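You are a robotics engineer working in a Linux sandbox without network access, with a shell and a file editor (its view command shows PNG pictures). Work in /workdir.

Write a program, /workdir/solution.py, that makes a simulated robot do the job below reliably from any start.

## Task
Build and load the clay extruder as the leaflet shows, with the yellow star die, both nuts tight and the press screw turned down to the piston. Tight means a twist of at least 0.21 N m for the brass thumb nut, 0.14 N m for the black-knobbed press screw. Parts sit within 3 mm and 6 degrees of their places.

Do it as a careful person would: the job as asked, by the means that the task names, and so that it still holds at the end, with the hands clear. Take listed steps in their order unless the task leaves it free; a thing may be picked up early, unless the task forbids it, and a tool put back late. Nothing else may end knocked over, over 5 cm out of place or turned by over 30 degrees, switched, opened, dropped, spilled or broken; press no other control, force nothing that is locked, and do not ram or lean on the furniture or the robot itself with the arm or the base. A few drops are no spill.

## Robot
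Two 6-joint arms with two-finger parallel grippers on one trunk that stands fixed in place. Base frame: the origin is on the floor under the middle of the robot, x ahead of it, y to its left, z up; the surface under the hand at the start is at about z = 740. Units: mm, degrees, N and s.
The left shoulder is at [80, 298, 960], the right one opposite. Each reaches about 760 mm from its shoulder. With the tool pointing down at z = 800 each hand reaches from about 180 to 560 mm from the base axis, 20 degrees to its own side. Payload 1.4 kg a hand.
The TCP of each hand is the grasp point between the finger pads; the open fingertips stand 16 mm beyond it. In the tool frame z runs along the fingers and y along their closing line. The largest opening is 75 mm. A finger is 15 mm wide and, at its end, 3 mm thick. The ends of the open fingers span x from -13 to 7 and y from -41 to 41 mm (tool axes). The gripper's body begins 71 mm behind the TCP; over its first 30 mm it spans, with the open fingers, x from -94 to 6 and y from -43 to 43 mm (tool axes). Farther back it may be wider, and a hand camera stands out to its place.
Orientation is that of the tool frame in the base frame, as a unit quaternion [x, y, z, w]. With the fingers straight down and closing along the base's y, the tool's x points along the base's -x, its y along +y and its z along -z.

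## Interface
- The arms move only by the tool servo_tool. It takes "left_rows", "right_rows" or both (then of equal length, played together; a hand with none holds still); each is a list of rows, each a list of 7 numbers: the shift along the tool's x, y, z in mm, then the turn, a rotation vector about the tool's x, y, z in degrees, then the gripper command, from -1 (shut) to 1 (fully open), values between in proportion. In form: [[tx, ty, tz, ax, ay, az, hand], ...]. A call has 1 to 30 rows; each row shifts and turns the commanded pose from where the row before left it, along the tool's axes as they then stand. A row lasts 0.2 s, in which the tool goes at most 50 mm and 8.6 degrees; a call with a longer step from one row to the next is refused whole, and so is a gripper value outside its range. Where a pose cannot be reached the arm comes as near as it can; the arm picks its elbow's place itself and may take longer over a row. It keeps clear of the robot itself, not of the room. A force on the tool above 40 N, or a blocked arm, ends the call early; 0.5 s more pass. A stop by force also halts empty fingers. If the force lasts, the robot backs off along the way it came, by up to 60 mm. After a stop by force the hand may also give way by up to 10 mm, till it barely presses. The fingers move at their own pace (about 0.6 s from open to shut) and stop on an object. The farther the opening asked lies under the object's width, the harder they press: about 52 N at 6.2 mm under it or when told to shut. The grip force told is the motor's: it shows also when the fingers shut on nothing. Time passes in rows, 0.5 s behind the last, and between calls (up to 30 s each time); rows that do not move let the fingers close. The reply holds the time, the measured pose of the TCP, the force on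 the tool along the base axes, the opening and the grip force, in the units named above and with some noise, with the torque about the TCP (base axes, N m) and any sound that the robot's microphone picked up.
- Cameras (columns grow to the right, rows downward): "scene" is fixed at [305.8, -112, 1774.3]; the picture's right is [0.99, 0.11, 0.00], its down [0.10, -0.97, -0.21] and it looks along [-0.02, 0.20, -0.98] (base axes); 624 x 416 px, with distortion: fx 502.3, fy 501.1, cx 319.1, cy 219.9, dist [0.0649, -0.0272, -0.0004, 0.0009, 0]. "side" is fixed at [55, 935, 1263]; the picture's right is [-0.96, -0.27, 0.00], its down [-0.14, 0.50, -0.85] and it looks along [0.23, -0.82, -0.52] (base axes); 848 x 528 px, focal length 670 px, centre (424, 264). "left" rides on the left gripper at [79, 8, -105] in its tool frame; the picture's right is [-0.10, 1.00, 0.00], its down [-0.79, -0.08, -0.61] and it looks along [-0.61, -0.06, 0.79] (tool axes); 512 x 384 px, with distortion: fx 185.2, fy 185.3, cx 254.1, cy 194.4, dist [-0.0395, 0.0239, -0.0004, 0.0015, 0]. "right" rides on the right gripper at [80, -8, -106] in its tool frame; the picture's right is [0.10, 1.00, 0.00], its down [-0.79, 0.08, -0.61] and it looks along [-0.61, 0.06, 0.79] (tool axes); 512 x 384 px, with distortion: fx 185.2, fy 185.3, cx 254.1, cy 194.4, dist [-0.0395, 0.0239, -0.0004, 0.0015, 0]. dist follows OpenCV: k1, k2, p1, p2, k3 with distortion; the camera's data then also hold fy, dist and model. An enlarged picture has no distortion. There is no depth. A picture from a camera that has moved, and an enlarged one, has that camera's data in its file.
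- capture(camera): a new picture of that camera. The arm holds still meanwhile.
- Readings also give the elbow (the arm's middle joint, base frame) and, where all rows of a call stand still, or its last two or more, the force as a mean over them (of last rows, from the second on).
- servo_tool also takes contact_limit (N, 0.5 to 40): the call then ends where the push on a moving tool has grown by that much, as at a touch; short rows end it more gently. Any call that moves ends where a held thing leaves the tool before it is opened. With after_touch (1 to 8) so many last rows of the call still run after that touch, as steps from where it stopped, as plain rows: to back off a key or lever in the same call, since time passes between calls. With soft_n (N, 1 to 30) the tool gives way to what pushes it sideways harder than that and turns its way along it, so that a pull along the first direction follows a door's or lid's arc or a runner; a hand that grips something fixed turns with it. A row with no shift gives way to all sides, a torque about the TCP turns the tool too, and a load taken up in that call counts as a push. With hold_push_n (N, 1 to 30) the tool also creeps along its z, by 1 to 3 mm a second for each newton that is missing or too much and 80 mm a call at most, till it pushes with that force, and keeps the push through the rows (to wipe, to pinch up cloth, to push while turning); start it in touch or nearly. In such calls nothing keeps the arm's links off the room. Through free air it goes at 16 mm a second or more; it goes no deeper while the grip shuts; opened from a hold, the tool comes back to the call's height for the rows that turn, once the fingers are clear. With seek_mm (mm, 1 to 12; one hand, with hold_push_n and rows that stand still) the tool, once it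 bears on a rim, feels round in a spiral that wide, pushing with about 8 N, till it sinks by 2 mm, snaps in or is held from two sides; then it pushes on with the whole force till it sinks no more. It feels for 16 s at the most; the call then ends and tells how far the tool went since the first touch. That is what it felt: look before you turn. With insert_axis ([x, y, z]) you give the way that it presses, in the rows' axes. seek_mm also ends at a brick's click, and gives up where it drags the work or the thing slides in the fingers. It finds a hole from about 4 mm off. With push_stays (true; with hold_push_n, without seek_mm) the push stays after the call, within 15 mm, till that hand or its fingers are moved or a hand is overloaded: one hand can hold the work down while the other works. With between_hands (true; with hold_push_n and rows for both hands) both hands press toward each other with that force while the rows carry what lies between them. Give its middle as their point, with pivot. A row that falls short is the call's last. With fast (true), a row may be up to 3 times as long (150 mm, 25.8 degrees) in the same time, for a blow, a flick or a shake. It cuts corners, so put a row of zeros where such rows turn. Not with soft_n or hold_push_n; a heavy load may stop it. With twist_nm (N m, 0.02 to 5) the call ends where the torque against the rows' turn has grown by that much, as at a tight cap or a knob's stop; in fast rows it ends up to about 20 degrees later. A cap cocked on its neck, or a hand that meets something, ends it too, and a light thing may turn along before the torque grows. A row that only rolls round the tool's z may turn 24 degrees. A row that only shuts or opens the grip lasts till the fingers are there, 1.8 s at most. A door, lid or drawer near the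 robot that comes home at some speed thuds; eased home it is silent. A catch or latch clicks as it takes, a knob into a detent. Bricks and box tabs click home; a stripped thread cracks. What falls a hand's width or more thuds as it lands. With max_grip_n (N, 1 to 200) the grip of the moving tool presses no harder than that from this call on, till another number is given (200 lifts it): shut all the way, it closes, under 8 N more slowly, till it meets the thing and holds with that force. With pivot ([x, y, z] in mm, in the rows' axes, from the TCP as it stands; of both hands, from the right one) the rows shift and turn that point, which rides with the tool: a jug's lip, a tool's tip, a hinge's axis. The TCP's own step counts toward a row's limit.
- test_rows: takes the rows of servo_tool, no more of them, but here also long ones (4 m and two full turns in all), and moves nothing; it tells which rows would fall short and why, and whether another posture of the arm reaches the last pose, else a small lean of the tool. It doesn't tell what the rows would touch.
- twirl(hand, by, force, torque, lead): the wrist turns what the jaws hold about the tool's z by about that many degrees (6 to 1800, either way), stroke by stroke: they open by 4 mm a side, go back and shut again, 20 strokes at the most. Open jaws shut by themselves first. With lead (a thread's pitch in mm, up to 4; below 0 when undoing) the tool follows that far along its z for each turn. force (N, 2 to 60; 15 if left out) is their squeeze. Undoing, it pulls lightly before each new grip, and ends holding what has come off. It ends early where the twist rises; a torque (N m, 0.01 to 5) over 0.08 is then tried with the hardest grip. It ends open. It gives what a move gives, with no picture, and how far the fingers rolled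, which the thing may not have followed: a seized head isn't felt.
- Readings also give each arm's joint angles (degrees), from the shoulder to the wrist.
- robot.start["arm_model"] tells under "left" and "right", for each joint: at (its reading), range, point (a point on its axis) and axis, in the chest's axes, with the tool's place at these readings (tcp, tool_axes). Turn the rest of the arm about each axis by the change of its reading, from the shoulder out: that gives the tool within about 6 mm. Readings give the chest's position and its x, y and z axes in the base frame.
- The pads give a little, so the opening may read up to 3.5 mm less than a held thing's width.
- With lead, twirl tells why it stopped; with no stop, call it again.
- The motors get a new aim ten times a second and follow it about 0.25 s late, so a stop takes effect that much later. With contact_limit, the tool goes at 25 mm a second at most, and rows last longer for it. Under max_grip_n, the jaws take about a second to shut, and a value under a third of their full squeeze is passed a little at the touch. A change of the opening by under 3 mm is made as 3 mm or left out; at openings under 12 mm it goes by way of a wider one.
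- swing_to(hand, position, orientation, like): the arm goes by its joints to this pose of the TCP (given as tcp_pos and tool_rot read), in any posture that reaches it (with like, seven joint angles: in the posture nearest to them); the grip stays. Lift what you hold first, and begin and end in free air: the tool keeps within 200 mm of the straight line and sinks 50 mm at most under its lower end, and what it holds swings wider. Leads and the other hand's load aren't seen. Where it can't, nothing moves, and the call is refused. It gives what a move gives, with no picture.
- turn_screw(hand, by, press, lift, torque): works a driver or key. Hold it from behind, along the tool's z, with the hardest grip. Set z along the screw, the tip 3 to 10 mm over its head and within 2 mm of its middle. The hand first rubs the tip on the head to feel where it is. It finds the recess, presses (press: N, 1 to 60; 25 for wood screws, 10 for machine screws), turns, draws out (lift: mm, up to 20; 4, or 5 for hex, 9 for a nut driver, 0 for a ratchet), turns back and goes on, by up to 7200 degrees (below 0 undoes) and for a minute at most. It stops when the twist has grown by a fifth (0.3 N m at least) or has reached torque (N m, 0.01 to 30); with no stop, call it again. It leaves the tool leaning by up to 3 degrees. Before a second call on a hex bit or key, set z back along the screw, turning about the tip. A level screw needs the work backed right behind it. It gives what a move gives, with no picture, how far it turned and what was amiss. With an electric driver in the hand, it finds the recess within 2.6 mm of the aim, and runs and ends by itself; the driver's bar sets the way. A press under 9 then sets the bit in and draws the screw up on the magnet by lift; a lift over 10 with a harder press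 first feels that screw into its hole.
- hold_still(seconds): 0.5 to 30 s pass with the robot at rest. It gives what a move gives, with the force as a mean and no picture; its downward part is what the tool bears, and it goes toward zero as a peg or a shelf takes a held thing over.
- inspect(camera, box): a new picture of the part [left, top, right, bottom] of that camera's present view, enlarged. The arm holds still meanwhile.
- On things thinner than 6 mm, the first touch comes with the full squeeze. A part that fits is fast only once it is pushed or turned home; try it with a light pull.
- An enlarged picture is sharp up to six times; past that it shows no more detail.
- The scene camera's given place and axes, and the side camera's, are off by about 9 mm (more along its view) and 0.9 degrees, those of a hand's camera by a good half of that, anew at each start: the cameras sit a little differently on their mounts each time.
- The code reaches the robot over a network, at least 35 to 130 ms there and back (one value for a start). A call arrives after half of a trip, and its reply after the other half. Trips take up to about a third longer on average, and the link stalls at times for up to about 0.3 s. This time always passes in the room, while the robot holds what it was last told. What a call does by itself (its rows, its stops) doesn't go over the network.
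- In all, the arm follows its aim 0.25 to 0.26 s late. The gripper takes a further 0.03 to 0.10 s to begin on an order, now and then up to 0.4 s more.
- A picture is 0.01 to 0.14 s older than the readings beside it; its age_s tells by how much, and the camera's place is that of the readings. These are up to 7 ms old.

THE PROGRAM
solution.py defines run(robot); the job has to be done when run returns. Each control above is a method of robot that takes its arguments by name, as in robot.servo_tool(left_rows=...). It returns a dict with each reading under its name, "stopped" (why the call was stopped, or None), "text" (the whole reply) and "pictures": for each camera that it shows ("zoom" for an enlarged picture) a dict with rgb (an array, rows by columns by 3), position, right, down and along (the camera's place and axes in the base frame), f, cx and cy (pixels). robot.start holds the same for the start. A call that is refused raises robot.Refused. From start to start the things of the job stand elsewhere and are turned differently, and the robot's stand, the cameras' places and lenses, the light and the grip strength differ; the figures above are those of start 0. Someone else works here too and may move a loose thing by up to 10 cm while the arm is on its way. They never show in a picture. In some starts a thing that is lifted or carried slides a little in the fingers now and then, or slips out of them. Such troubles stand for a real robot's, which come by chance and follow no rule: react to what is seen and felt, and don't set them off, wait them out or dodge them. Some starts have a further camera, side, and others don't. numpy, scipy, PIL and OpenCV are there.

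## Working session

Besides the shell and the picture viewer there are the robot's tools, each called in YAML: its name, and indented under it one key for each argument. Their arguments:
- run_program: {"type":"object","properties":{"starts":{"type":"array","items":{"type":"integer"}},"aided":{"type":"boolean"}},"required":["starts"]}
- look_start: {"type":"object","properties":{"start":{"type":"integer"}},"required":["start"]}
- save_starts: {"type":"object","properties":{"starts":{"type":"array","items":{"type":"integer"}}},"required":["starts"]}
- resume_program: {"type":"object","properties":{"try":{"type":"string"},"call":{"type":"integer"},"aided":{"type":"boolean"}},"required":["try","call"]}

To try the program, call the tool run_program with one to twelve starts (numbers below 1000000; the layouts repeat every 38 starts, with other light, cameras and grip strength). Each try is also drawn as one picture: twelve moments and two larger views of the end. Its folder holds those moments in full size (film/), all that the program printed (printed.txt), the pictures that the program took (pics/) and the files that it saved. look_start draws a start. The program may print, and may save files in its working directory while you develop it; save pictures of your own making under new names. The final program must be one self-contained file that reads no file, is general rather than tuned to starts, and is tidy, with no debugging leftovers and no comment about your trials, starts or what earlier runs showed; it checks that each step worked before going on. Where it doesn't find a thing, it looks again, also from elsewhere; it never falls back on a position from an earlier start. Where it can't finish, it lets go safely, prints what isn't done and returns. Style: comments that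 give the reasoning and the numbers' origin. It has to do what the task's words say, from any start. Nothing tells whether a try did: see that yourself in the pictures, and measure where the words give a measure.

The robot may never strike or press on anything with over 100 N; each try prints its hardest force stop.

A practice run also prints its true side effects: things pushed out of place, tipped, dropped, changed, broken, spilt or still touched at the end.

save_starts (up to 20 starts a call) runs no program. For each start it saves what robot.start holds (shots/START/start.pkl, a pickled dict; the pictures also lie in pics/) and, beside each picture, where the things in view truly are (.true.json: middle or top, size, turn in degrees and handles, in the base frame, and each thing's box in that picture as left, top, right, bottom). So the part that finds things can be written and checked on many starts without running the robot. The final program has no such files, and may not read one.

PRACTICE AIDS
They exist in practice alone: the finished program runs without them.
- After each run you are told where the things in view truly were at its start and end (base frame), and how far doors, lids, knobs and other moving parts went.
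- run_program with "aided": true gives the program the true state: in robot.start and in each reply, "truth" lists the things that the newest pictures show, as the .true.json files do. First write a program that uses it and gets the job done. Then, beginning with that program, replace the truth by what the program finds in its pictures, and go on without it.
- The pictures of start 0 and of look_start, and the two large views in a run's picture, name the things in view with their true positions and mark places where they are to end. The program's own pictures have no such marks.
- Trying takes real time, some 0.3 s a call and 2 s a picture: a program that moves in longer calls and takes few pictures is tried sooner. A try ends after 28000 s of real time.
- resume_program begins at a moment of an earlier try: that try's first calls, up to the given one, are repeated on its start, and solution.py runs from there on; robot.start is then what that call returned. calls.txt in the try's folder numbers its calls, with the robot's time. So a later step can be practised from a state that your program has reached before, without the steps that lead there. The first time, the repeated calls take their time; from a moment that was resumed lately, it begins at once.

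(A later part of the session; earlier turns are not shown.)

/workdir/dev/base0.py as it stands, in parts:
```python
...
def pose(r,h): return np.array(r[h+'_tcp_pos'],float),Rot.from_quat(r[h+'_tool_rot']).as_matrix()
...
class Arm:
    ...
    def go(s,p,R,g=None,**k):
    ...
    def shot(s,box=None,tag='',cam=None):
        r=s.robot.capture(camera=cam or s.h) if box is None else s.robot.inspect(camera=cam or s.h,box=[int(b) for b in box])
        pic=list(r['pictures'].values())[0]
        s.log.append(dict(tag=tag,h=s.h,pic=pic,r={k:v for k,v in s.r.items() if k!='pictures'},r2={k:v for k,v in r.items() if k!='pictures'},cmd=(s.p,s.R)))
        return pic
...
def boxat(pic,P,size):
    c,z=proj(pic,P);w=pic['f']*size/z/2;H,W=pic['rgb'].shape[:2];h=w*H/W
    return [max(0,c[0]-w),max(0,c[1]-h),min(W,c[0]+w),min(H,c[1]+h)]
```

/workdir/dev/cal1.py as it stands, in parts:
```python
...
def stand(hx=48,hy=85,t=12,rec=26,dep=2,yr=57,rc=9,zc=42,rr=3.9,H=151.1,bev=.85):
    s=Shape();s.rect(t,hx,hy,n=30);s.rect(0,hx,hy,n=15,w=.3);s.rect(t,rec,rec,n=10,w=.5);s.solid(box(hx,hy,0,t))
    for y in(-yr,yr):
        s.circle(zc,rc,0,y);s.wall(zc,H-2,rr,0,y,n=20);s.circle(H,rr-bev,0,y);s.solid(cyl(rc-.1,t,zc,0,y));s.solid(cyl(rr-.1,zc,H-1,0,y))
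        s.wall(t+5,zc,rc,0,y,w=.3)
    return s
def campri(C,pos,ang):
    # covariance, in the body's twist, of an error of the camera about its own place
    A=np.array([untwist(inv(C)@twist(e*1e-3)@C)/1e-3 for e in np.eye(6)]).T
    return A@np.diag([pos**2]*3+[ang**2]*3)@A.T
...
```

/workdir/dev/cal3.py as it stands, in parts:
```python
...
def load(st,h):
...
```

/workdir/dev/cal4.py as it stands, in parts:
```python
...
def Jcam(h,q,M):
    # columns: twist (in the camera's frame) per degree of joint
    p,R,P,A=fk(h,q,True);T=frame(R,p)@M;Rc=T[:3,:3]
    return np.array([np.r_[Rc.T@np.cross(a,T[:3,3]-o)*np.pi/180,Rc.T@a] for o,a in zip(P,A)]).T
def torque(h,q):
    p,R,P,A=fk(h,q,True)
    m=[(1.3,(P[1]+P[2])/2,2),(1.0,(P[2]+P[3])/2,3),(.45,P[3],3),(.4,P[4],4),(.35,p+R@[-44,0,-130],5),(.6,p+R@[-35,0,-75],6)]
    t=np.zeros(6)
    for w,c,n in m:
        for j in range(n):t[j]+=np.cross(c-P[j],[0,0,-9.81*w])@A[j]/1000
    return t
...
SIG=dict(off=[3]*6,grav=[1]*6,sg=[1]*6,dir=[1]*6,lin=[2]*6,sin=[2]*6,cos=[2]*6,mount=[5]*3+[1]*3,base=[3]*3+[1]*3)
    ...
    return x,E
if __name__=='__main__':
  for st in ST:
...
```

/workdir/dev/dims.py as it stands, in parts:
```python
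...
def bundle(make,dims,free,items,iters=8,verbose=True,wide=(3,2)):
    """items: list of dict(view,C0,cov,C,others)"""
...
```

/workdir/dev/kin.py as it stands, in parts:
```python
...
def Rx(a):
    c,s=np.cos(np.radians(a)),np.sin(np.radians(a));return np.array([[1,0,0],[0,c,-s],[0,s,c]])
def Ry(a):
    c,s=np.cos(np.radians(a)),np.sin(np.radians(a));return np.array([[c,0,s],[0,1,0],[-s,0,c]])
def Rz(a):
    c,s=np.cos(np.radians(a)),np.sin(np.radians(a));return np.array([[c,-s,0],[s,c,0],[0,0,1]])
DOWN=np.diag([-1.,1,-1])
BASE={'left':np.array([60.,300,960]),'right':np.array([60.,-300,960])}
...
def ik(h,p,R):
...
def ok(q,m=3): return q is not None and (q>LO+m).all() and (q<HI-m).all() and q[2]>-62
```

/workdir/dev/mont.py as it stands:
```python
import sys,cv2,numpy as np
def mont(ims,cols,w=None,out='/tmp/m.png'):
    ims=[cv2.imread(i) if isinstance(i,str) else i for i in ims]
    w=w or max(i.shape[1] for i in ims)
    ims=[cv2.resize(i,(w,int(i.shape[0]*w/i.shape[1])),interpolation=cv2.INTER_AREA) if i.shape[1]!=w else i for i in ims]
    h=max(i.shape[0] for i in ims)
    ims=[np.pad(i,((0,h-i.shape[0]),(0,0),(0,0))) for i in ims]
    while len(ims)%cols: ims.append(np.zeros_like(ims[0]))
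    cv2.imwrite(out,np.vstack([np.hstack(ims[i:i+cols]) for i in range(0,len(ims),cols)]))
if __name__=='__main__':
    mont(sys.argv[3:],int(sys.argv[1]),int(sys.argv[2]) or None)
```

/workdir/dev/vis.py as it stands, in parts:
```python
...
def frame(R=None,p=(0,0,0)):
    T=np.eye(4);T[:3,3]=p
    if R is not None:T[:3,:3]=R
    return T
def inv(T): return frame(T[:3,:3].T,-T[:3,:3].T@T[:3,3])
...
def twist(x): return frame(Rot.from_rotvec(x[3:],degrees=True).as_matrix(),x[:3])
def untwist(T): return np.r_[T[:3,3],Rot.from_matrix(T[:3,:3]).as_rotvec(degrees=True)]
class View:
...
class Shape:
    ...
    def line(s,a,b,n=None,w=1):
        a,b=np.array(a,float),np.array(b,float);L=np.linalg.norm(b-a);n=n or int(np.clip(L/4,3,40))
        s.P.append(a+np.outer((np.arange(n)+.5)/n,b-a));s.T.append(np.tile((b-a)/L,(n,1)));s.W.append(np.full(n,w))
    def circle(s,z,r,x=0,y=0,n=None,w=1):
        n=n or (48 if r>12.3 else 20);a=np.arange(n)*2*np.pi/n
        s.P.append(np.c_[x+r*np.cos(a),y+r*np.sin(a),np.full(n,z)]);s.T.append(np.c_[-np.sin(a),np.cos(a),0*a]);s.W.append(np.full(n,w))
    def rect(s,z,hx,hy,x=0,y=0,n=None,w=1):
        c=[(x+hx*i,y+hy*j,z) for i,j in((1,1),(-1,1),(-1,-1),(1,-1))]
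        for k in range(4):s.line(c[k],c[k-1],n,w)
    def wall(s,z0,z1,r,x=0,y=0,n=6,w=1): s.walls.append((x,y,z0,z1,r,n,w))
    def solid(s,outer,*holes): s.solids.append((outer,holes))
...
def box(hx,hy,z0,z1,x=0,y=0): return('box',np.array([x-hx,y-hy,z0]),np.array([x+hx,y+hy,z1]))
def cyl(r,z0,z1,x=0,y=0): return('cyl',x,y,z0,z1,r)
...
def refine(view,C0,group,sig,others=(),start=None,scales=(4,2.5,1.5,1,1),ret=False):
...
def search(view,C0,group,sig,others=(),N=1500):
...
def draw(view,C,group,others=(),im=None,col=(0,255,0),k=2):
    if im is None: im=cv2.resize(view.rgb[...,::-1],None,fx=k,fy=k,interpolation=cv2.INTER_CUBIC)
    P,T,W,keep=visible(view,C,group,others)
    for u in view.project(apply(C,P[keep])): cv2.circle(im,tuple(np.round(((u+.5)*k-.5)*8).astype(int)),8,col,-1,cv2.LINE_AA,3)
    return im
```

```bash
cd /workdir; cat > dev/cal5.py <<'E'
from cal4 import *
def adj(T):
    # twist in T's own frame -> twist in the parent's frame (mm, degrees)
    R,p=T[:3,:3],T[:3,3];K=np.cross(np.eye(3),p)*np.pi/180
    A=np.zeros((6,6));A[:3,:3]=R;A[3:,3:]=R;A[:3,3:]=K@R;return A
def feats(h,d,M,terms):
    q=d['q'];J=Jcam(h,q,M);p,R=fk(h,q);T=frame(R,p)@M;tq=torque(h,q)
    F={'off':J,'grav':J*tq,'sg':J*np.tanh(tq/.05),'dir':J*np.sign(d['dq']),'lin':J*q/57,'sin':J*np.sin(np.radians(q)),'cos':J*np.cos(np.radians(q)),'sin2':J*np.sin(np.radians(2*q)),'cos2':J*np.cos(np.radians(2*q)),'mount':np.eye(6),'base':adj(inv(T)@frame(None,BASE[h])),'world':adj(inv(T)@d['S']),'dc':J*(q-d['qc'])}
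    return np.hstack([F[t] for t in terms])
SIG.update(sin2=[1]*6,cos2=[1]*6,world=[5]*3+[1]*3,dc=[1]*6,mount=[8]*3+[2]*3)
def fit2(h,D,M,terms,show=False):
    sg=np.concatenate([SIG[n] for n in terms]);x=np.zeros(len(sg));A=[feats(h,d,M,terms) for d in D]
    W=[];y0=[]
    for d in D:
        a=adj(d['C']);W.append(np.linalg.inv(a@(d['cv']+np.diag([.1**2]*3+[.03**2]*3))@a.T))
    w=np.ones(len(D))
    for it in range(8):
        Y=[]
        for d,a in zip(D,A):
            xm=x[terms.index('mount')*6:][:6];xo=x[:6]
            p,R=fk(h,d['q']+xo);T=frame(R,p)@M@twist(xm);i=terms.index('mount')*6
            Y.append(untwist(inv(T)@d['S']@inv(d['C']))+a[:,:6]@xo+xm)
        H=np.diag(1/sg**2)+sum(k*a.T@u@a for k,a,u in zip(w,A,W));x=np.linalg.solve(H,sum(k*a.T@u@y for k,a,u,y in zip(w,A,W,Y)))
        E=np.array([y-a@x for y,a in zip(Y,A)]);c=np.array([e@u@e for e,u in zip(E,W)]);w=1/(1+c/(2*np.median(c)))
    Et=E@adj(M).T;sd=np.sqrt(np.diag(np.linalg.inv(H)))
    print(' ',terms,f'chi {np.median(c):.1f} tcp err',1.48*np.median(abs(Et),0))
    if show:
        for i,n in enumerate(terms):print('      ',n,x[6*i:6*i+6],'+-',sd[6*i:6*i+6])
    return x,E
if __name__=='__main__':
  for st in ST:
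    D,M=load(st,'left');print(st)
    b=['off','mount']
    for t in([],['base'],['grav'],['base','grav'],['base','grav','sg'],['base','grav','dir'],['base','grav','dc'],['base','grav','sin','cos']):fit2('left',D,M,b+t,t==['base','grav'])
    fit2('left',D,M,b+['base','grav','sg','dir','sin','cos','sin2','cos2'])
E
time python3 dev/cal5.py
```

```text
0
  ['off', 'mount'] chi 174.3 tcp err [2.45 1.29 3.13 0.3  0.31 0.73]
  ['off', 'mount', 'base'] chi 22.6 tcp err [0.73 0.51 0.58 0.14 0.14 0.18]
  ['off', 'mount', 'grav'] chi 124.5 tcp err [1.52 1.1  2.78 0.23 0.3  0.65]
  ['off', 'mount', 'base', 'grav'] chi 16.3 tcp err [0.63 0.52 0.45 0.15 0.12 0.15]
       off [-0.08  0.04  0.    1.43 -0.21  1.25] +- [0.95 0.12 0.36 0.07 0.02 1.52]
       mount [ -6.47   6.9  -13.35   0.42   0.26   0.59] +- [3.28 0.4  0.4  0.03 0.93 1.2 ]
       base [ 8.21  0.8  -2.01  0.1  -1.13 -0.01] +- [0.26 0.24 0.66 0.04 0.07 0.95]
       grav [ 0.    0.05  0.09  0.35  0.65 -0.17] +- [1.   0.01 0.06 0.07 0.14 0.94]
  ['off', 'mount', 'base', 'grav', 'sg'] chi 13.3 tcp err [0.49 0.47 0.5  0.13 0.09 0.15]
  ['off', 'mount', 'base', 'grav', 'dir'] chi 9.1 tcp err [0.37 0.28 0.31 0.08 0.09 0.08]
  ['off', 'mount', 'base', 'grav', 'dc'] chi 12.8 tcp err [0.46 0.39 0.31 0.08 0.11 0.11]
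  ['off', 'mount', 'base', 'grav', 'sin', 'cos'] chi 16.1 tcp err [0.55 0.35 0.45 0.1  0.11 0.13]
  ['off', 'mount', 'base', 'grav', 'sg', 'dir', 'sin', 'cos', 'sin2', 'cos2'] chi 4.1 tcp err [0.35 0.3  0.3  0.06 0.09 0.09]
4
  ['off', 'mount'] chi 41.7 tcp err [1.03 0.81 1.22 0.2  0.27 0.18]
  ['off', 'mount', 'base'] chi 25.4 tcp err [1.08 0.66 0.76 0.13 0.27 0.18]
  ['off', 'mount', 'grav'] chi 29.6 tcp err [0.85 0.62 0.83 0.15 0.22 0.18]
  ['off', 'mount', 'base', 'grav'] chi 20.6 tcp err [0.66 0.57 0.34 0.13 0.12 0.14]
       off [ 0.47 -1.32  2.22 -0.67 -2.46 -1.74] +- [0.95 0.15 0.35 0.08 0.02 1.52]
       mount [ -2.36  -1.78 -11.41  -0.21  -0.35   1.06] +- [3.28 0.46 0.42 0.03 0.93 1.2 ]
       base [ 3.94 -0.11 -1.16  0.11 -0.72  0.05] +- [0.31 0.29 0.74 0.05 0.08 0.95]
       grav [ 0.    0.07 -0.11  0.47  0.68  0.89] +- [1.   0.   0.05 0.08 0.15 0.95]
  ['off', 'mount', 'base', 'grav', 'sg'] chi 17.7 tcp err [0.7  0.53 0.36 0.14 0.11 0.16]
  ['off', 'mount', 'base', 'grav', 'dir'] chi 7.2 tcp err [0.37 0.33 0.23 0.07 0.06 0.09]
  ['off', 'mount', 'base', 'grav', 'dc'] chi 3.7 tcp err [0.35 0.33 0.26 0.05 0.06 0.06]
  ['off', 'mount', 'base', 'grav', 'sin', 'cos'] chi 18.0 tcp err [0.38 0.4  0.38 0.09 0.08 0.1 ]
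  ['off', 'mount', 'base', 'grav', 'sg', 'dir', 'sin', 'cos', 'sin2', 'cos2'] chi 5.4 tcp err [0.38 0.3  0.28 0.06 0.06 0.1 ]
12
  ['off', 'mount'] chi 185.5 tcp err [2.97 2.82 2.68 0.46 0.43 0.6 ]
  ['off', 'mount', 'base'] chi 22.5 tcp err [0.91 0.69 0.72 0.12 0.2  0.17]
  ['off', 'mount', 'grav'] chi 123.7 tcp err [1.92 1.48 2.11 0.29 0.39 0.61]
  ['off', 'mount', 'base', 'grav'] chi 20.2 tcp err [0.49 0.5  0.39 0.13 0.11 0.15]
       off [-0.17 -0.54  1.88  1.95  0.36  1.27] +- [0.95 0.16 0.36 0.08 0.02 1.52]
       mount [-6.26 -0.89 -5.77  0.33 -0.24  0.14] +- [3.28 0.44 0.41 0.03 0.93 1.2 ]
       base [12.41  0.89 -1.87 -0.04 -1.03 -0.02] +- [0.32 0.29 0.71 0.06 0.09 0.95]
       grav [ 0.    0.06 -0.14  0.52  0.56  0.55] +- [1.   0.01 0.05 0.08 0.15 0.95]
  ['off', 'mount', 'base', 'grav', 'sg'] chi 20.2 tcp err [0.55 0.46 0.39 0.13 0.11 0.16]
  ['off', 'mount', 'base', 'grav', 'dir'] chi 5.0 tcp err [0.27 0.46 0.28 0.08 0.09 0.08]
  ['off', 'mount', 'base', 'grav', 'dc'] chi 7.6 tcp err [0.35 0.47 0.3  0.09 0.08 0.1 ]
  ['off', 'mount', 'base', 'grav', 'sin', 'cos'] chi 17.3 tcp err [0.4  0.58 0.41 0.1  0.12 0.08]
  ['off', 'mount', 'base', 'grav', 'sg', 'dir', 'sin', 'cos', 'sin2', 'cos2'] chi 3.6 tcp err [0.32 0.37 0.18 0.09 0.08 0.1 ]
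real	0m2.482s
user	0m2.596s
sys	0m0.084s
```

```bash
cd /workdir; cat > dev/cal6.py <<'E'
from cal5 import *
for st in ST:
  for h in('left','right'):
    D,M=load(st,h);print(st,h)
    terms=['off','mount','base','grav','dc','dir'];x,E=fit2(h,D,M,terms)
    print('     grav',x[18:24],'dc',x[24:30],'dir',x[30:36]);print('     base',x[12:18],'mount',x[6:12])
    e=np.array([d['q']-d['qc'] for d in D[1:]]);s=np.array([np.sign(d['dq']) for d in D[1:]]);tq=np.array([torque(h,d['q']) for d in D[1:]])
    o=[]
    for j in range(6):
        A=np.c_[s[:,j],np.ones(len(s))];c=np.linalg.lstsq(A,e[:,j],rcond=None)[0];o.append([*c,np.std(e[:,j]-A@c)])
    print('     lag,bias,sd',*np.array(o).T)
E
python3 dev/cal6.py
cat > solution.py <<'E'
import sys;sys.path.insert(0,'/workdir/dev')
from base0 import *
import kin
from kin import ik,ok,Rz,Ry,Rx
def tl(yaw=0,tilt=0,side=0): return Rz(yaw)@Rx(side)@Ry(-tilt)@DOWN
def predcam(start,h,p,R):
    c=start['pictures'][h];p0,R0=pose(start,h);M=R@R0.T
    return dict(c,position=p+M@(c['position']-p0),right=M@c['right'],down=M@c['down'],along=M@c['along'])
def run(robot):
    L=Arm(robot,'left');R=Arm(robot,'right')
    TT=robot.start['truth'];side=robot.start['pictures']['side']
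    R.go([250,-420,1000],tl(0))
    for yaw,tilt,sd,g in((15,0,-25,1),(-75,-25,0,1),(-75,-25,0,-1),(105,25,0,1)):
        L.go([300,330,1000],tl(yaw,tilt,sd),g);L.go([300,330,1000],tl(yaw,tilt,sd),g)
        p,Rr=pose(L.r,'left')
        L.shot(boxat(side,p+Rr@[-10,0,-70],380),'grip','side')
        if yaw<100:L.shot(boxat(side,p+Rr@[0,0,-15],150),'grip','side')
        if yaw<0:L.shot([170,130,350,265],'fing')
    L.go([300,330,1000],tl(0),1)
    for A in (L,R):
      for t in TT:
        n=t['name'];c=np.array(t['centre'])
        if 'stand' in n or 'board' in n or 'coil' in n or 'strip' in n or (c[1]>0)!=(A is L):continue
        size=max(t['size'])*1.5+45;k=0
        for yaw,tilt in((-40,0),(40,10),(0,30),(80,0),(-80,0),(20,30),(0,0)):
            Rr=tl(yaw+np.degrees(np.arctan2(*(c-kin.BASE[A.h])[[1,0]])),tilt);cam=predcam(robot.start,A.h,np.zeros(3),Rr)
            d=cam['along']-.35*cam['down'];d/=np.linalg.norm(d)
            p=c-cam['position']-d*230
            while p[2]<(940 if np.hypot(*(p[:2]-[383,120]))<220 else 875):p=p-d*5
            if not ok(ik(A.h,p,Rr)) or p[0]<170:continue
            A.go([*A.p[:2],955],A.R);A.go([*p[:2],955],Rr);A.go(p,Rr)
            A.shot(boxat(predcam(robot.start,A.h,*pose(A.r,A.h)),c,size),n);A.log[-1]['truth']=t;k+=1
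            if k==3:break
      A.go([*A.p[:2],955],A.R);A.go([250,480 if A is L else -420,1000],tl(0))
    pickle.dump(L.log+R.log,open('log.pkl','wb'))
E
```

```text
0 left
  ['off', 'mount', 'base', 'grav', 'dc', 'dir'] chi 7.0 tcp err [0.35 0.31 0.34 0.09 0.1  0.08]
     grav [ 0.    0.04 -0.02  0.47  0.84 -0.03] dc [0.14 0.14 0.06 0.07 0.11 0.19] dir [-0.09  0.05  0.01  0.01 -0.02  0.02]
     base [ 7.01  1.21 -2.19 -0.04 -1.28 -0.01] mount [ -6.57   6.25 -13.08   0.37   0.3    0.63]
     lag,bias,sd [-0.2  -0.6  -0.48 -0.57 -0.53 -0.43] [-0.03 -0.12  0.38 -0.22  0.22  0.03] [0.21 0.33 0.46 0.46 0.32 0.29]
0 right
  ['off', 'mount', 'base', 'grav', 'dc', 'dir'] chi 5.9 tcp err [0.32 0.36 0.4  0.06 0.05 0.1 ]
     grav [0.   0.03 0.12 0.06 0.55 0.12] dc [0.1  0.05 0.02 0.   0.23 0.05] dir [-0.11  0.02 -0.   -0.02  0.02 -0.03]
     base [-15.45  -1.71   1.85  -0.47  -1.12  -0.01] mount [ 1.36  2.95 -0.16  0.25  0.02 -0.65]
     lag,bias,sd [-0.2  -0.55 -0.24 -0.32 -0.37 -0.52] [-0.1  -0.01  0.34 -0.17 -0.04  0.03] [0.11 0.48 0.67 0.51 0.32 0.22]
4 left
  ['off', 'mount', 'base', 'grav', 'dc', 'dir'] chi 3.0 tcp err [0.31 0.27 0.23 0.05 0.06 0.07]
     grav [ 0.    0.04 -0.08  0.48  0.78  0.08] dc [0.37 0.04 0.04 0.08 0.19 0.11] dir [-0.04 -0.02  0.01  0.02  0.01 -0.03]
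     base [ 0.91  0.88 -0.63  0.04 -0.84  0.06] mount [ -2.57  -1.48 -10.83  -0.18  -0.33   1.13]
     lag,bias,sd [-0.25 -0.69 -0.43 -0.47 -0.42 -0.42] [ 0.04  0.15  0.08 -0.17  0.    0.12] [0.17 0.32 0.46 0.44 0.24 0.2 ]
4 right
  ['off', 'mount', 'base', 'grav', 'dc', 'dir'] chi 5.3 tcp err [0.29 0.24 0.29 0.05 0.07 0.06]
     grav [0.   0.02 0.12 0.16 0.35 0.26] dc [0.56 0.09 0.06 0.02 0.39 0.04] dir [-0.02  0.02  0.01 -0.02  0.07 -0.05]
     base [ 0.76 -1.66 -0.86 -0.14 -0.79 -0.03] mount [ 1.57 -2.75  0.89 -0.21  0.56 -0.37]
     lag,bias,sd [-0.23 -0.63 -0.4  -0.54 -0.46 -0.4 ] [-0.05  0.18  0.11 -0.26 -0.07 -0.14] [0.12 0.56 0.63 0.44 0.23 0.13]
12 left
  ['off', 'mount', 'base', 'grav', 'dc', 'dir'] chi 5.6 tcp err [0.3  0.36 0.24 0.07 0.08 0.09]
     grav [ 0.    0.04 -0.05  0.45  0.63  0.23] dc [ 0.21 -0.    0.02  0.03  0.19  0.01] dir [-0.07 -0.04  0.   -0.    0.03 -0.08]
     base [10.16  1.71 -1.9  -0.13 -1.14 -0.01] mount [-6.44 -0.8  -5.42  0.32 -0.23  0.2 ]
     lag,bias,sd [-0.19 -0.69 -0.44 -0.54 -0.51 -0.48] [ 0.03 -0.03  0.3  -0.37 -0.03  0.02] [0.11 0.29 0.39 0.42 0.23 0.15]
12 right
  ['off', 'mount', 'base', 'grav', 'dc', 'dir'] chi 4.3 tcp err [0.22 0.39 0.24 0.06 0.06 0.07]
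     grav [0.   0.03 0.08 0.24 0.9  0.25] dc [0.29 0.07 0.04 0.07 0.18 0.39] dir [-0.09  0.    0.01 -0.   -0.    0.1 ]
     base [ 2.57 -0.18 -0.64 -0.16 -0.88 -0.02] mount [-4.27  4.94  0.53 -0.72 -0.16  0.77]
     lag,bias,sd [-0.21 -0.72 -0.54 -0.49 -0.34 -0.46] [-0.02  0.14  0.19 -0.34 -0.34 -0.24] [0.11 0.51 0.56 0.44 0.23 0.13]
```

run_program:
  starts: [0]
  aided: true

```text
start 0: the program ran to its end; ended at 186 s after 163 calls; force stops 0; side effects: none; picture: runs/006_start0/film.png
truly, at the start (base frame, mm): white catch tile middle [243.0, 205.0, 758.0], turned -90.0 degrees; silver die holder middle [262.0, 478.0, 758.0], turned 166.0 degrees; yellow star die middle [477.0, 147.0, 758.0], turned -162.0 degrees; aluminium barrel middle [343.0, 285.0, 782.0], turned -90.0 degrees; terracotta clay slug middle [258.0, 340.0, 772.0], turned -169.0 degrees; black piston middle [421.0, 391.0, 764.0], turned -174.0 degrees; steel spacer tube middle [438.0, 280.0, 789.0], turned -90.0 degrees; steel spacer tube middle [438.0, 350.0, 789.0], turned -90.0 degrees; red yoke middle [354.0, -65.0, 759.0], turned 97.0 degrees; brass thumb nut middle [291.0, -203.0, 759.0], turned 71.0 degrees; brass thumb nut middle [465.0, -135.0, 759.0], turned -75.0 degrees; black-knobbed press screw middle [529.0, -16.0, 755.0], turned -2.0 degrees; green strip die middle [238.0, -35.0, 758.0], turned -90.0 degrees; blue coil die middle [238.0, 125.0, 758.0], turned -90.0 degrees; extruder parts board middle [338.0, 120.0, 761.0], turned -90.0 degrees; red extruder stand middle [383.0, 120.0, 827.0], turned -90.0 degrees
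truly, at the end (base frame, mm): white catch tile middle [243.0, 205.0, 758.0], turned -90.0 degrees; silver die holder middle [262.0, 478.0, 758.0], turned 166.0 degrees; yellow star die middle [477.0, 147.0, 758.0], turned -162.0 degrees; aluminium barrel middle [343.0, 285.0, 782.0], turned -90.0 degrees; terracotta clay slug middle [258.0, 340.0, 772.0], turned -169.0 degrees; black piston middle [421.0, 391.0, 764.0], turned -174.0 degrees; steel spacer tube middle [438.0, 280.0, 789.0], turned -90.0 degrees; steel spacer tube middle [438.0, 350.0, 789.0], turned -90.0 degrees; red yoke middle [354.0, -65.0, 759.0], turned 97.0 degrees; brass thumb nut middle [291.0, -203.0, 759.0], turned 71.0 degrees; brass thumb nut middle [465.0, -135.0, 759.0], turned -75.0 degrees; black-knobbed press screw middle [529.0, -16.0, 755.0], turned -2.0 degrees; red extruder stand middle [383.0, 120.0, 827.0], turned -90.0 degrees; extruder parts board middle [338.0, 120.0, 761.0], turned -90.0 degrees; blue coil die middle [238.0, 125.0, 758.0], turned -90.0 degrees; yellow t-shirt middle [567.0, -375.0, 775.0], its own corners (two of the hem, then the upper outer ends) [[487.0, -370.0, 742.0], [562.0, -352.0, 741.0], [584.0, -473.0, 741.0], [506.0, -302.0, 743.0]], the middle of its top edge [659.0, -427.0, 742.0], 17% lying open
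```

```bash
cd /workdir; d=$(ls -d runs/* | tail -1); echo $d; python3 dev/mont.py 3 660 $(ls $d/pics/*_zoom.png | head -9)
```

```text
runs/006_start0
```

View /tmp/m.png

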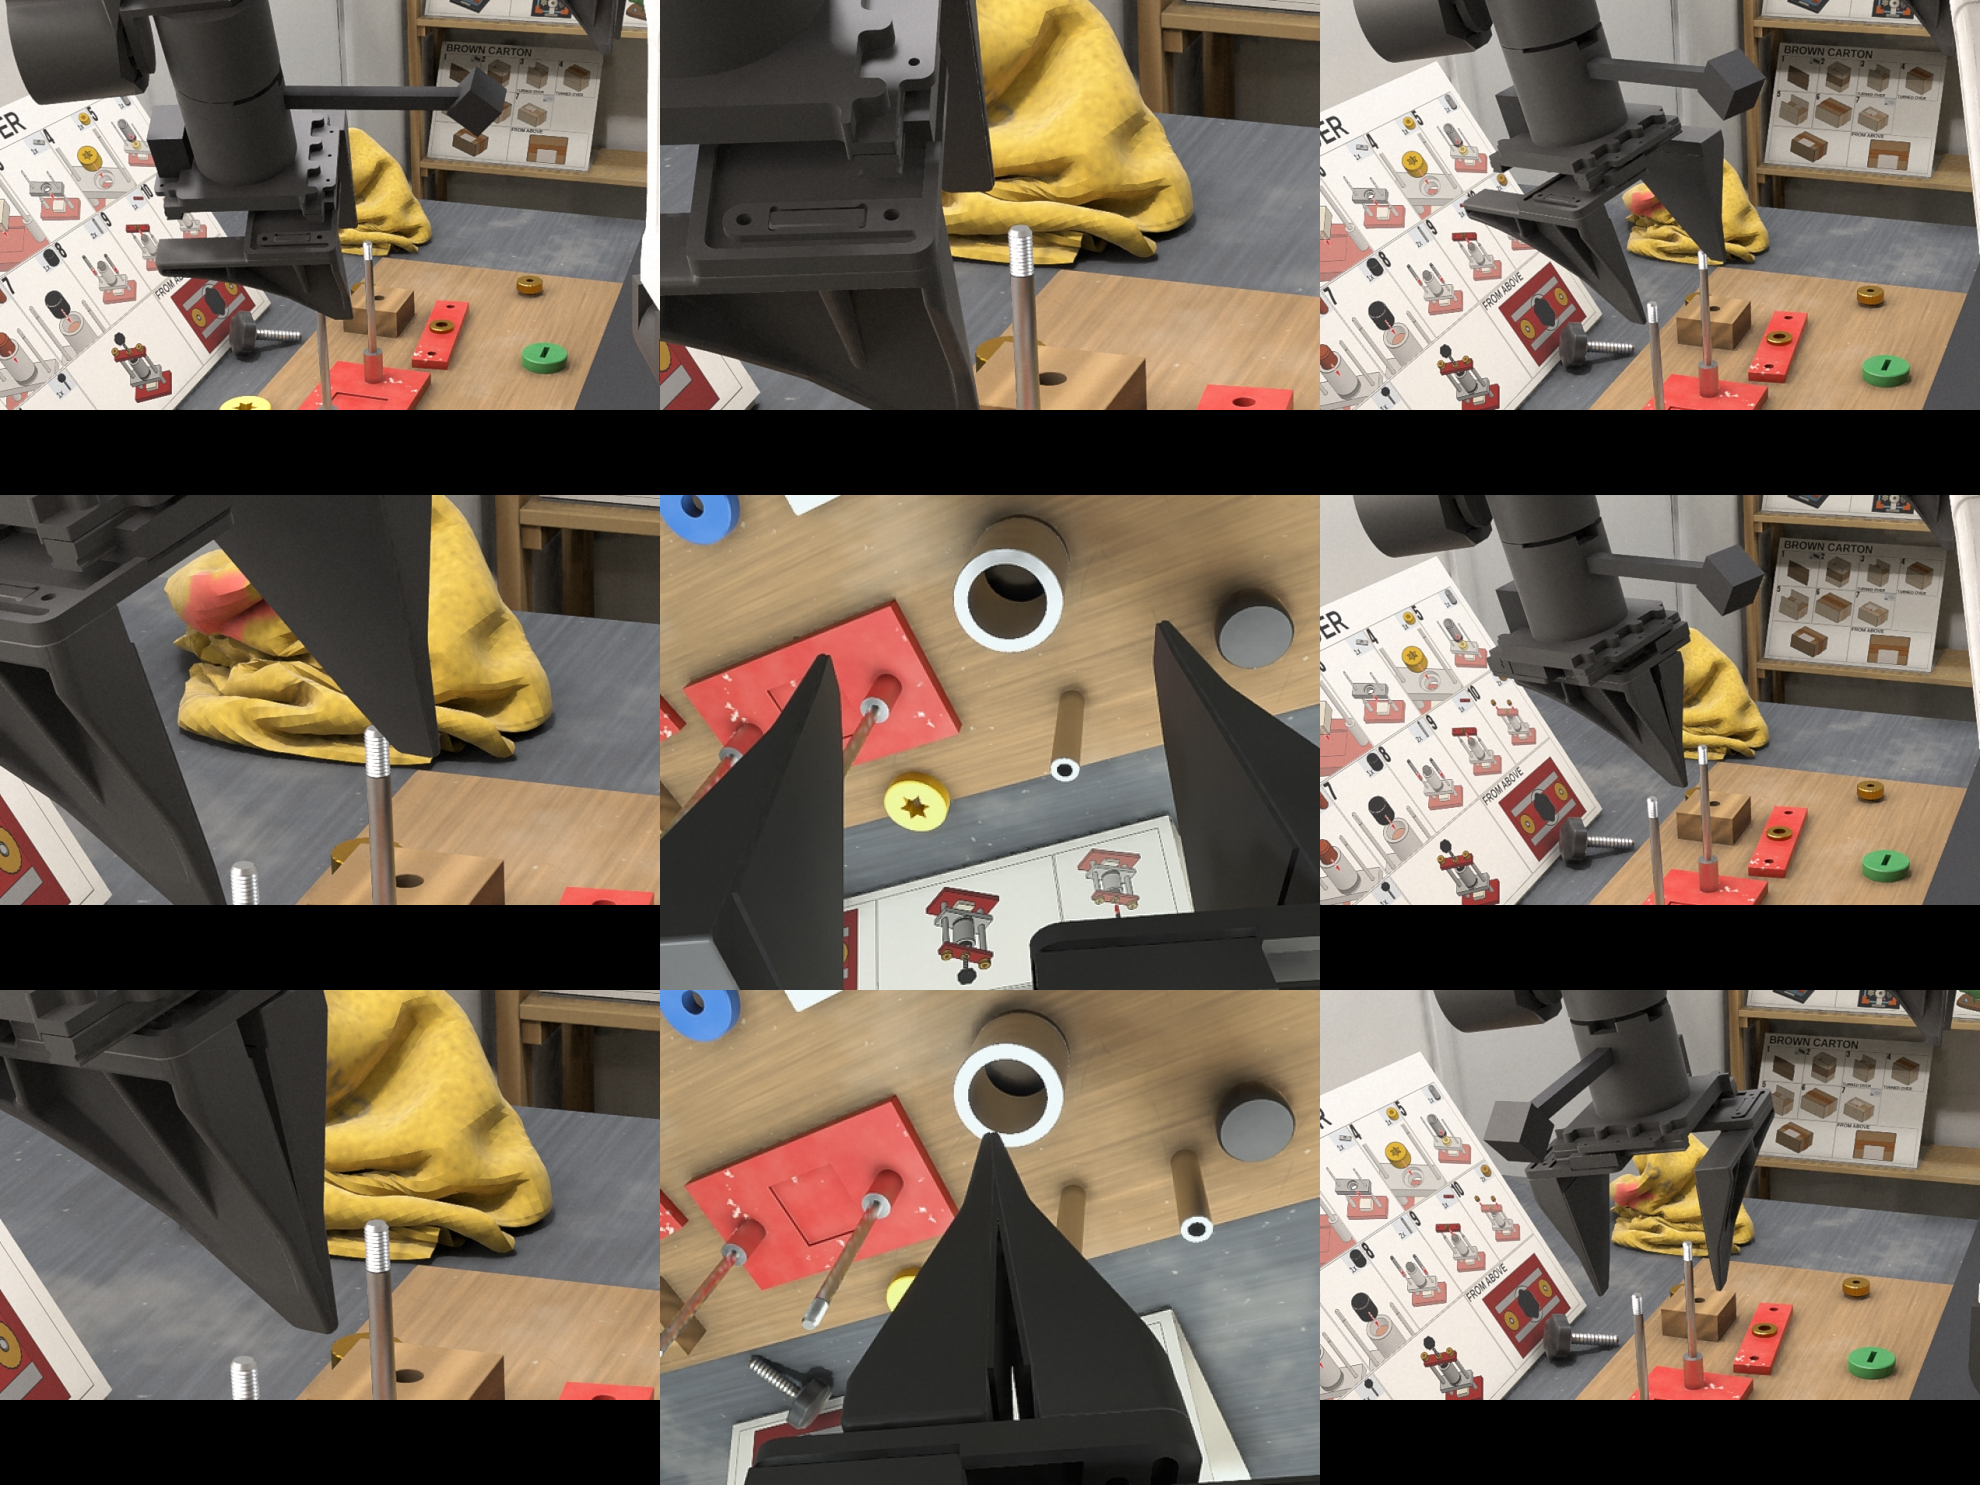

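```bash
cd /workdir; d=runs/006_start0; ls $d/pics/*_zoom.png | wc -l; python3 dev/mont.py 6 330 $(ls $d/pics/*_zoom.png | tail -n +10)
```

```text
44
```

View /tmp/m.png

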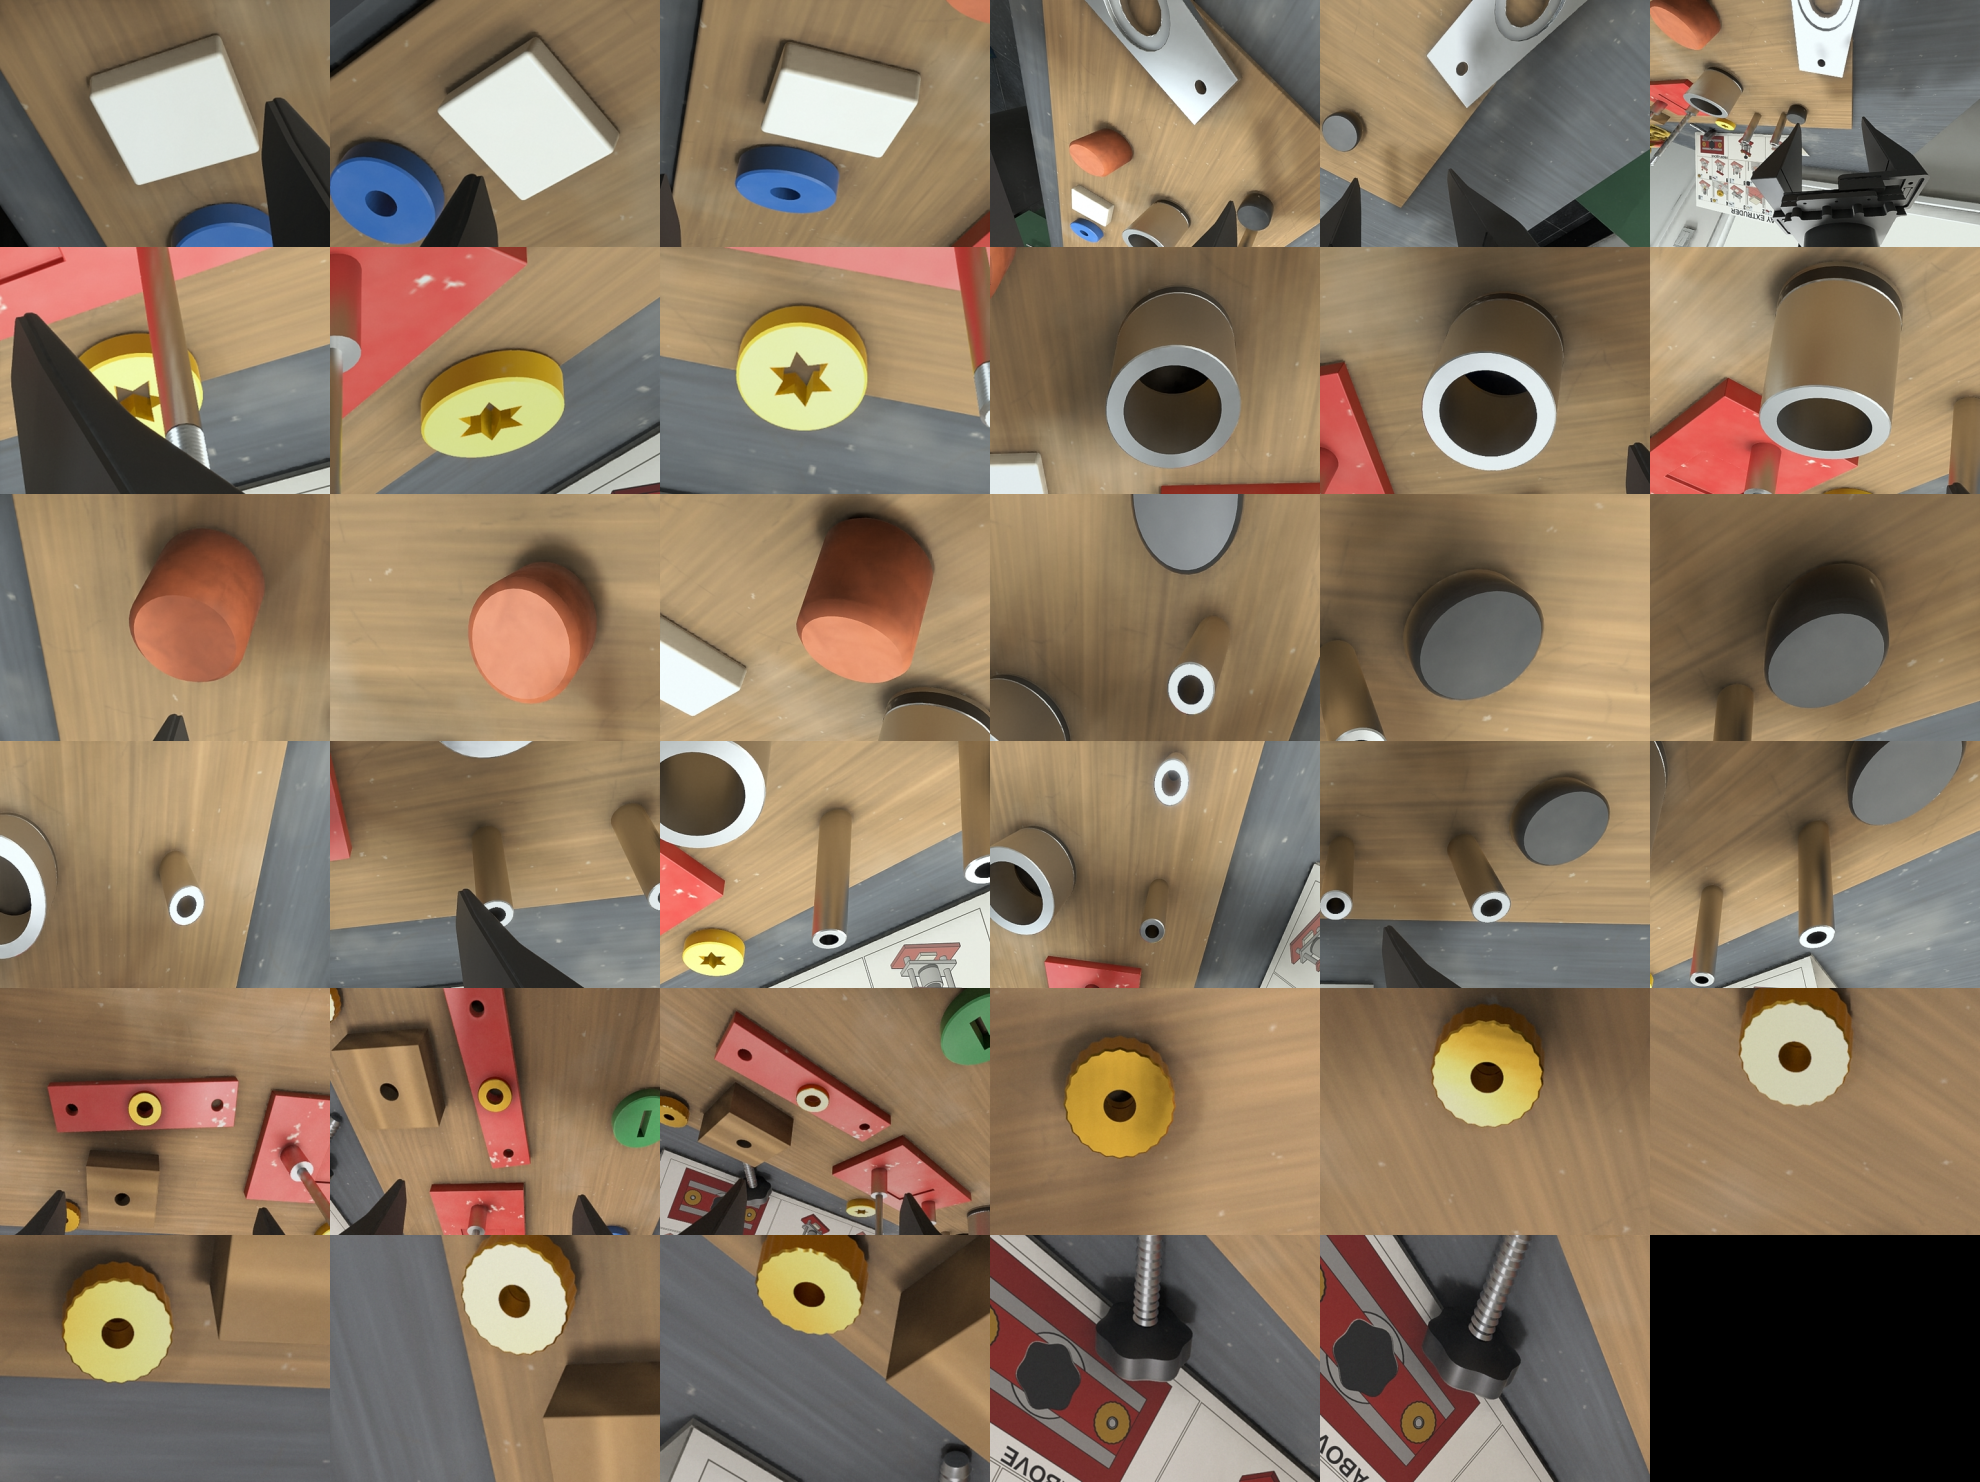

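```bash
cd /workdir; cat > dev/parts0.py <<'E'
from cal5 import *
from dims import bundle
import json,glob
def tile(h=13,a=25,b=1):
    s=Shape();s.rect(h-.3,a-b,a-b,n=14);s.rect(.5,a-.3,a-.3,n=8,w=.4);s.solid(box(a-1.5,a-1.5,.5,h-.5));return s
def holder(hx=72,hy=29,h=12,xr=57,rh=5,rc=24,dc=4,rt=16):
    s=Shape();s.rect(h,hx,hy,n=24);s.rect(0,hx,hy,n=12,w=.4);s.circle(h,rc);s.circle(h-dc,rc,w=.4);s.circle(h-dc,rt,n=48);s.circle(0,rt,n=48,w=.4)
    for x in(-xr,xr):s.circle(h,rh,x)
    s.solid(box(hx,hy,0,h),cyl(rc,h-dc,h),cyl(rt,0,h-dc));return s
def puck(r=23,h=13,c=1,ch=1,rb=None):
    s=Shape();s.circle(h,r-c,n=48);s.circle(h-ch,r,n=48,w=.5);s.circle(ch,r,n=48,w=.5);s.wall(ch,h-ch,r);s.solid(cyl(r,ch,h-ch));s.solid(cyl(r-c,h-ch,h));return s
def tube(r=27.5,h=60,ri=20.5,z0=None,z1=None,rb=None):
    s=Shape();s.circle(h,r,n=48);s.circle(h,ri,n=48);s.wall(0,h,r,n=14);s.solid(cyl(r,0,h),cyl(ri,0,h))
    if z0 is None:s.circle(0,r,w=.4)
    else:s.circle(z0,rb,n=48);s.circle(z1,rb,n=48)
    return s
def yoke(hx=72,hy=18,h=12,xr=57,rh=5,rb=12,hb=15,ri=6):
    s=Shape();s.rect(h,hx,hy,n=24);s.rect(0,hx,hy,n=12,w=.4);s.circle(hb,rb,n=30);s.circle(h,rb,n=30,w=.5);s.circle(hb,ri,n=20)
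    for x in(-xr,xr):s.circle(h,rh,x)
    s.solid(box(hx,hy,0,h));s.solid(cyl(rb,h,hb));return s
def nut(r=14.6,h=15,z=4,ri=4):
    s=Shape();s.circle(h,r,n=48);s.circle(z,r,n=48,w=.5);s.circle(h,ri,n=20);s.wall(z,h,r,n=4);s.solid(cyl(r,z,h));return s
def block(hx=30,hy=30,h=30,ri=6):
    s=Shape();s.rect(h,hx,hy,n=14);s.rect(0,hx,hy,n=14,w=.5);s.circle(h,ri,n=20);s.solid(box(hx,hy,0,h))
    for i in(-1,1):
        for j in(-1,1):s.line((i*hx,j*hy,0),(i*hx,j*hy,h),6)
    return s
terms=['off','mount','base','grav'];CAL={}
for h in('left','right'):
    D,M=load(0,h);CAL[h]=(fit2(h,D,M,terms)[0],M)
def truecam(e):
    h=e['h'];x,M=CAL[h];v=View(e['pic']);T=v.read@inv(M);q=ik(h,T[:3,3],T[:3,:3])
    p,R=fk(h,q+x[:6]+x[18:24]*torque(h,q));B=frame(None,BASE[h])
    return v,B@twist(x[12:18])@inv(B)@frame(R,p)@M@twist(x[6:12])
log=pickle.load(open('runs/006_start0/log.pkl','rb'))
sidelog=pickle.load(open('runs/004_start0/log.pkl','rb'))
# side camera from the stand and the board
def board():
    s=Shape();s.rect(0,150,380,-45);return s
v=View(pickle.load(open('shots/0/start.pkl','rb'))['pictures']['side']);S=frame(None,[383,120,752]);g=[(stand(),np.eye(4)),(board(),np.eye(4))];C0=inv(v.read)@S;cov=campri(C0,9,1)
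C,_,sc,_=refine(v,C0,g,cov,start=search(v,C0,g,cov)[0]);SIDE=S@inv(C);print('side',sc,untwist(inv(v.read)@SIDE))
if __name__=='__main__':
  ims=[]
  for name,make,d,side,P in(('white',tile,dict(h=13,a=25,b=1),[],None),('silver',holder,dict(hx=72,hy=29,h=12,xr=57,rh=5,rc=24,dc=4,rt=16),['holder'],None),('yellow',puck,dict(r=23,h=13,c=1,ch=1),['stand'],None),
      ('alum',tube,dict(r=27.5,h=60,ri=20.5,z0=3,z1=9,rb=27.5),['barrel'],None),('terra',puck,dict(r=19,h=40,c=3,ch=4),[],None),('black p',puck,dict(r=19.5,h=24,c=2,ch=3),['pist'],None),('steel',tube,dict(r=8,h=74,ri=4.5),['pist'],None),
      ('red y',yoke,dict(hx=72,hy=18,h=12,xr=57,rh=5,rb=12,hb=15,ri=6),['yoke'],None),('brass',nut,dict(r=14.6,h=15,z=4,ri=4),['yoke'],None),('red y',block,dict(hx=30,hy=30,h=30,ri=6),['screw'],frame(None,[428,-95,752]))):
    items=[];es=[e for e in log if e['tag'].startswith(name)]
    place=lambda t:P if P is not None else frame(Rz(t['yaw']),[*t['centre'][:2],752])
    for e in es:
        v,T=truecam(e);items.append(dict(view=v,C0=inv(T)@place(e['truth'])))
    for e in sidelog:
        if e['tag'] in side:items.append(dict(view=View(e['pic']),C0=inv(SIDE)@place(es[-1 if name=='steel' else 0]['truth'])))
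    for e in items:
        e['cov']=np.diag(np.square([2.5,2.5,.5,.2,.2,1] if P is None else [10,10,.5,.2,.2,1]));e['C']=search(e['view'],e['C0'],[(make(**d),np.eye(4))],e['cov'])[0]
    print(name);d=bundle(make,d,[k for k in d if (k,name)!=('b','white')],items,16,wide=(5,3))
    if P is not None:print([(e['C0']@np.eye(4),untwist(inv(e['C0'])@e['C']))[1] for e in items])
    ims+=[draw(e['view'],e['C'],[(make(**d),np.eye(4))],k=1) for e in (items[-2:] if side else items[-1:])]
  mont(ims,4,500)
E
python3 dev/parts0.py | uniq
```

```text
  ['off', 'mount', 'base', 'grav'] chi 16.3 tcp err [0.63 0.52 0.45 0.15 0.12 0.15]
  ['off', 'mount', 'base', 'grav'] chi 32.2 tcp err [0.61 0.87 0.49 0.08 0.14 0.14]
side 0.5840422577042348 [ 2.16 -6.81 -1.74  0.04  0.64 -0.06]
white
0.793 h=11.53 a=25.91
0.792 h=11.53 a=25.91
silver
0.845 hx=72.62 hy=29.20 h=11.48 xr=57.58 rh=4.75 rc=23.92 dc=3.95 rt=15.03
0.845 hx=72.62 hy=29.20 h=11.48 xr=57.58 rh=4.75 rc=23.92 dc=3.95 rt=15.04
yellow
0.695 r=23.04 h=12.11 c=-0.05 ch=0.01
0.696 r=23.04 h=12.11 c=-0.05 ch=0.01
alum
0.132 r=27.32 h=80.15 ri=21.33 z0=18.75 z1=19.36 rb=28.50
0.131 r=27.32 h=80.33 ri=21.31 z0=18.70 z1=19.28 rb=28.44
terra
0.542 r=18.99 h=40.37 c=2.50 ch=3.08
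0.542 r=18.99 h=40.36 c=2.49 ch=3.08
black p
0.635 r=19.48 h=24.47 c=1.38 ch=1.93
0.634 r=19.48 h=24.46 c=1.38 ch=1.92
steel
0.716 r=7.72 h=75.69 ri=4.29
0.717 r=7.72 h=75.70 ri=4.28
red y
0.841 hx=72.19 hy=17.95 h=9.73 xr=57.20 rh=4.57 rb=12.71 hb=14.90 ri=6.30
brass
0.018 r=29.37 h=-189.58 z=-210.29 ri=7.22
0.018 r=29.36 h=-189.56 z=-210.29 ri=7.22
red y
0.664 hx=30.02 hy=29.94 h=30.01 ri=6.44
[array([-0.78, 15.84, -0.02, -0.  , -0.  ,  0.12]), array([ 0.87, 15.71,  0.08,  0.01, -0.  ,  0.01]), array([ 1.61, 17.08,  0.17,  0.03, -0.07,  0.17]), array([-0.83, 14.37, -0.14, -0.01,  0.04, -0.18])]
```

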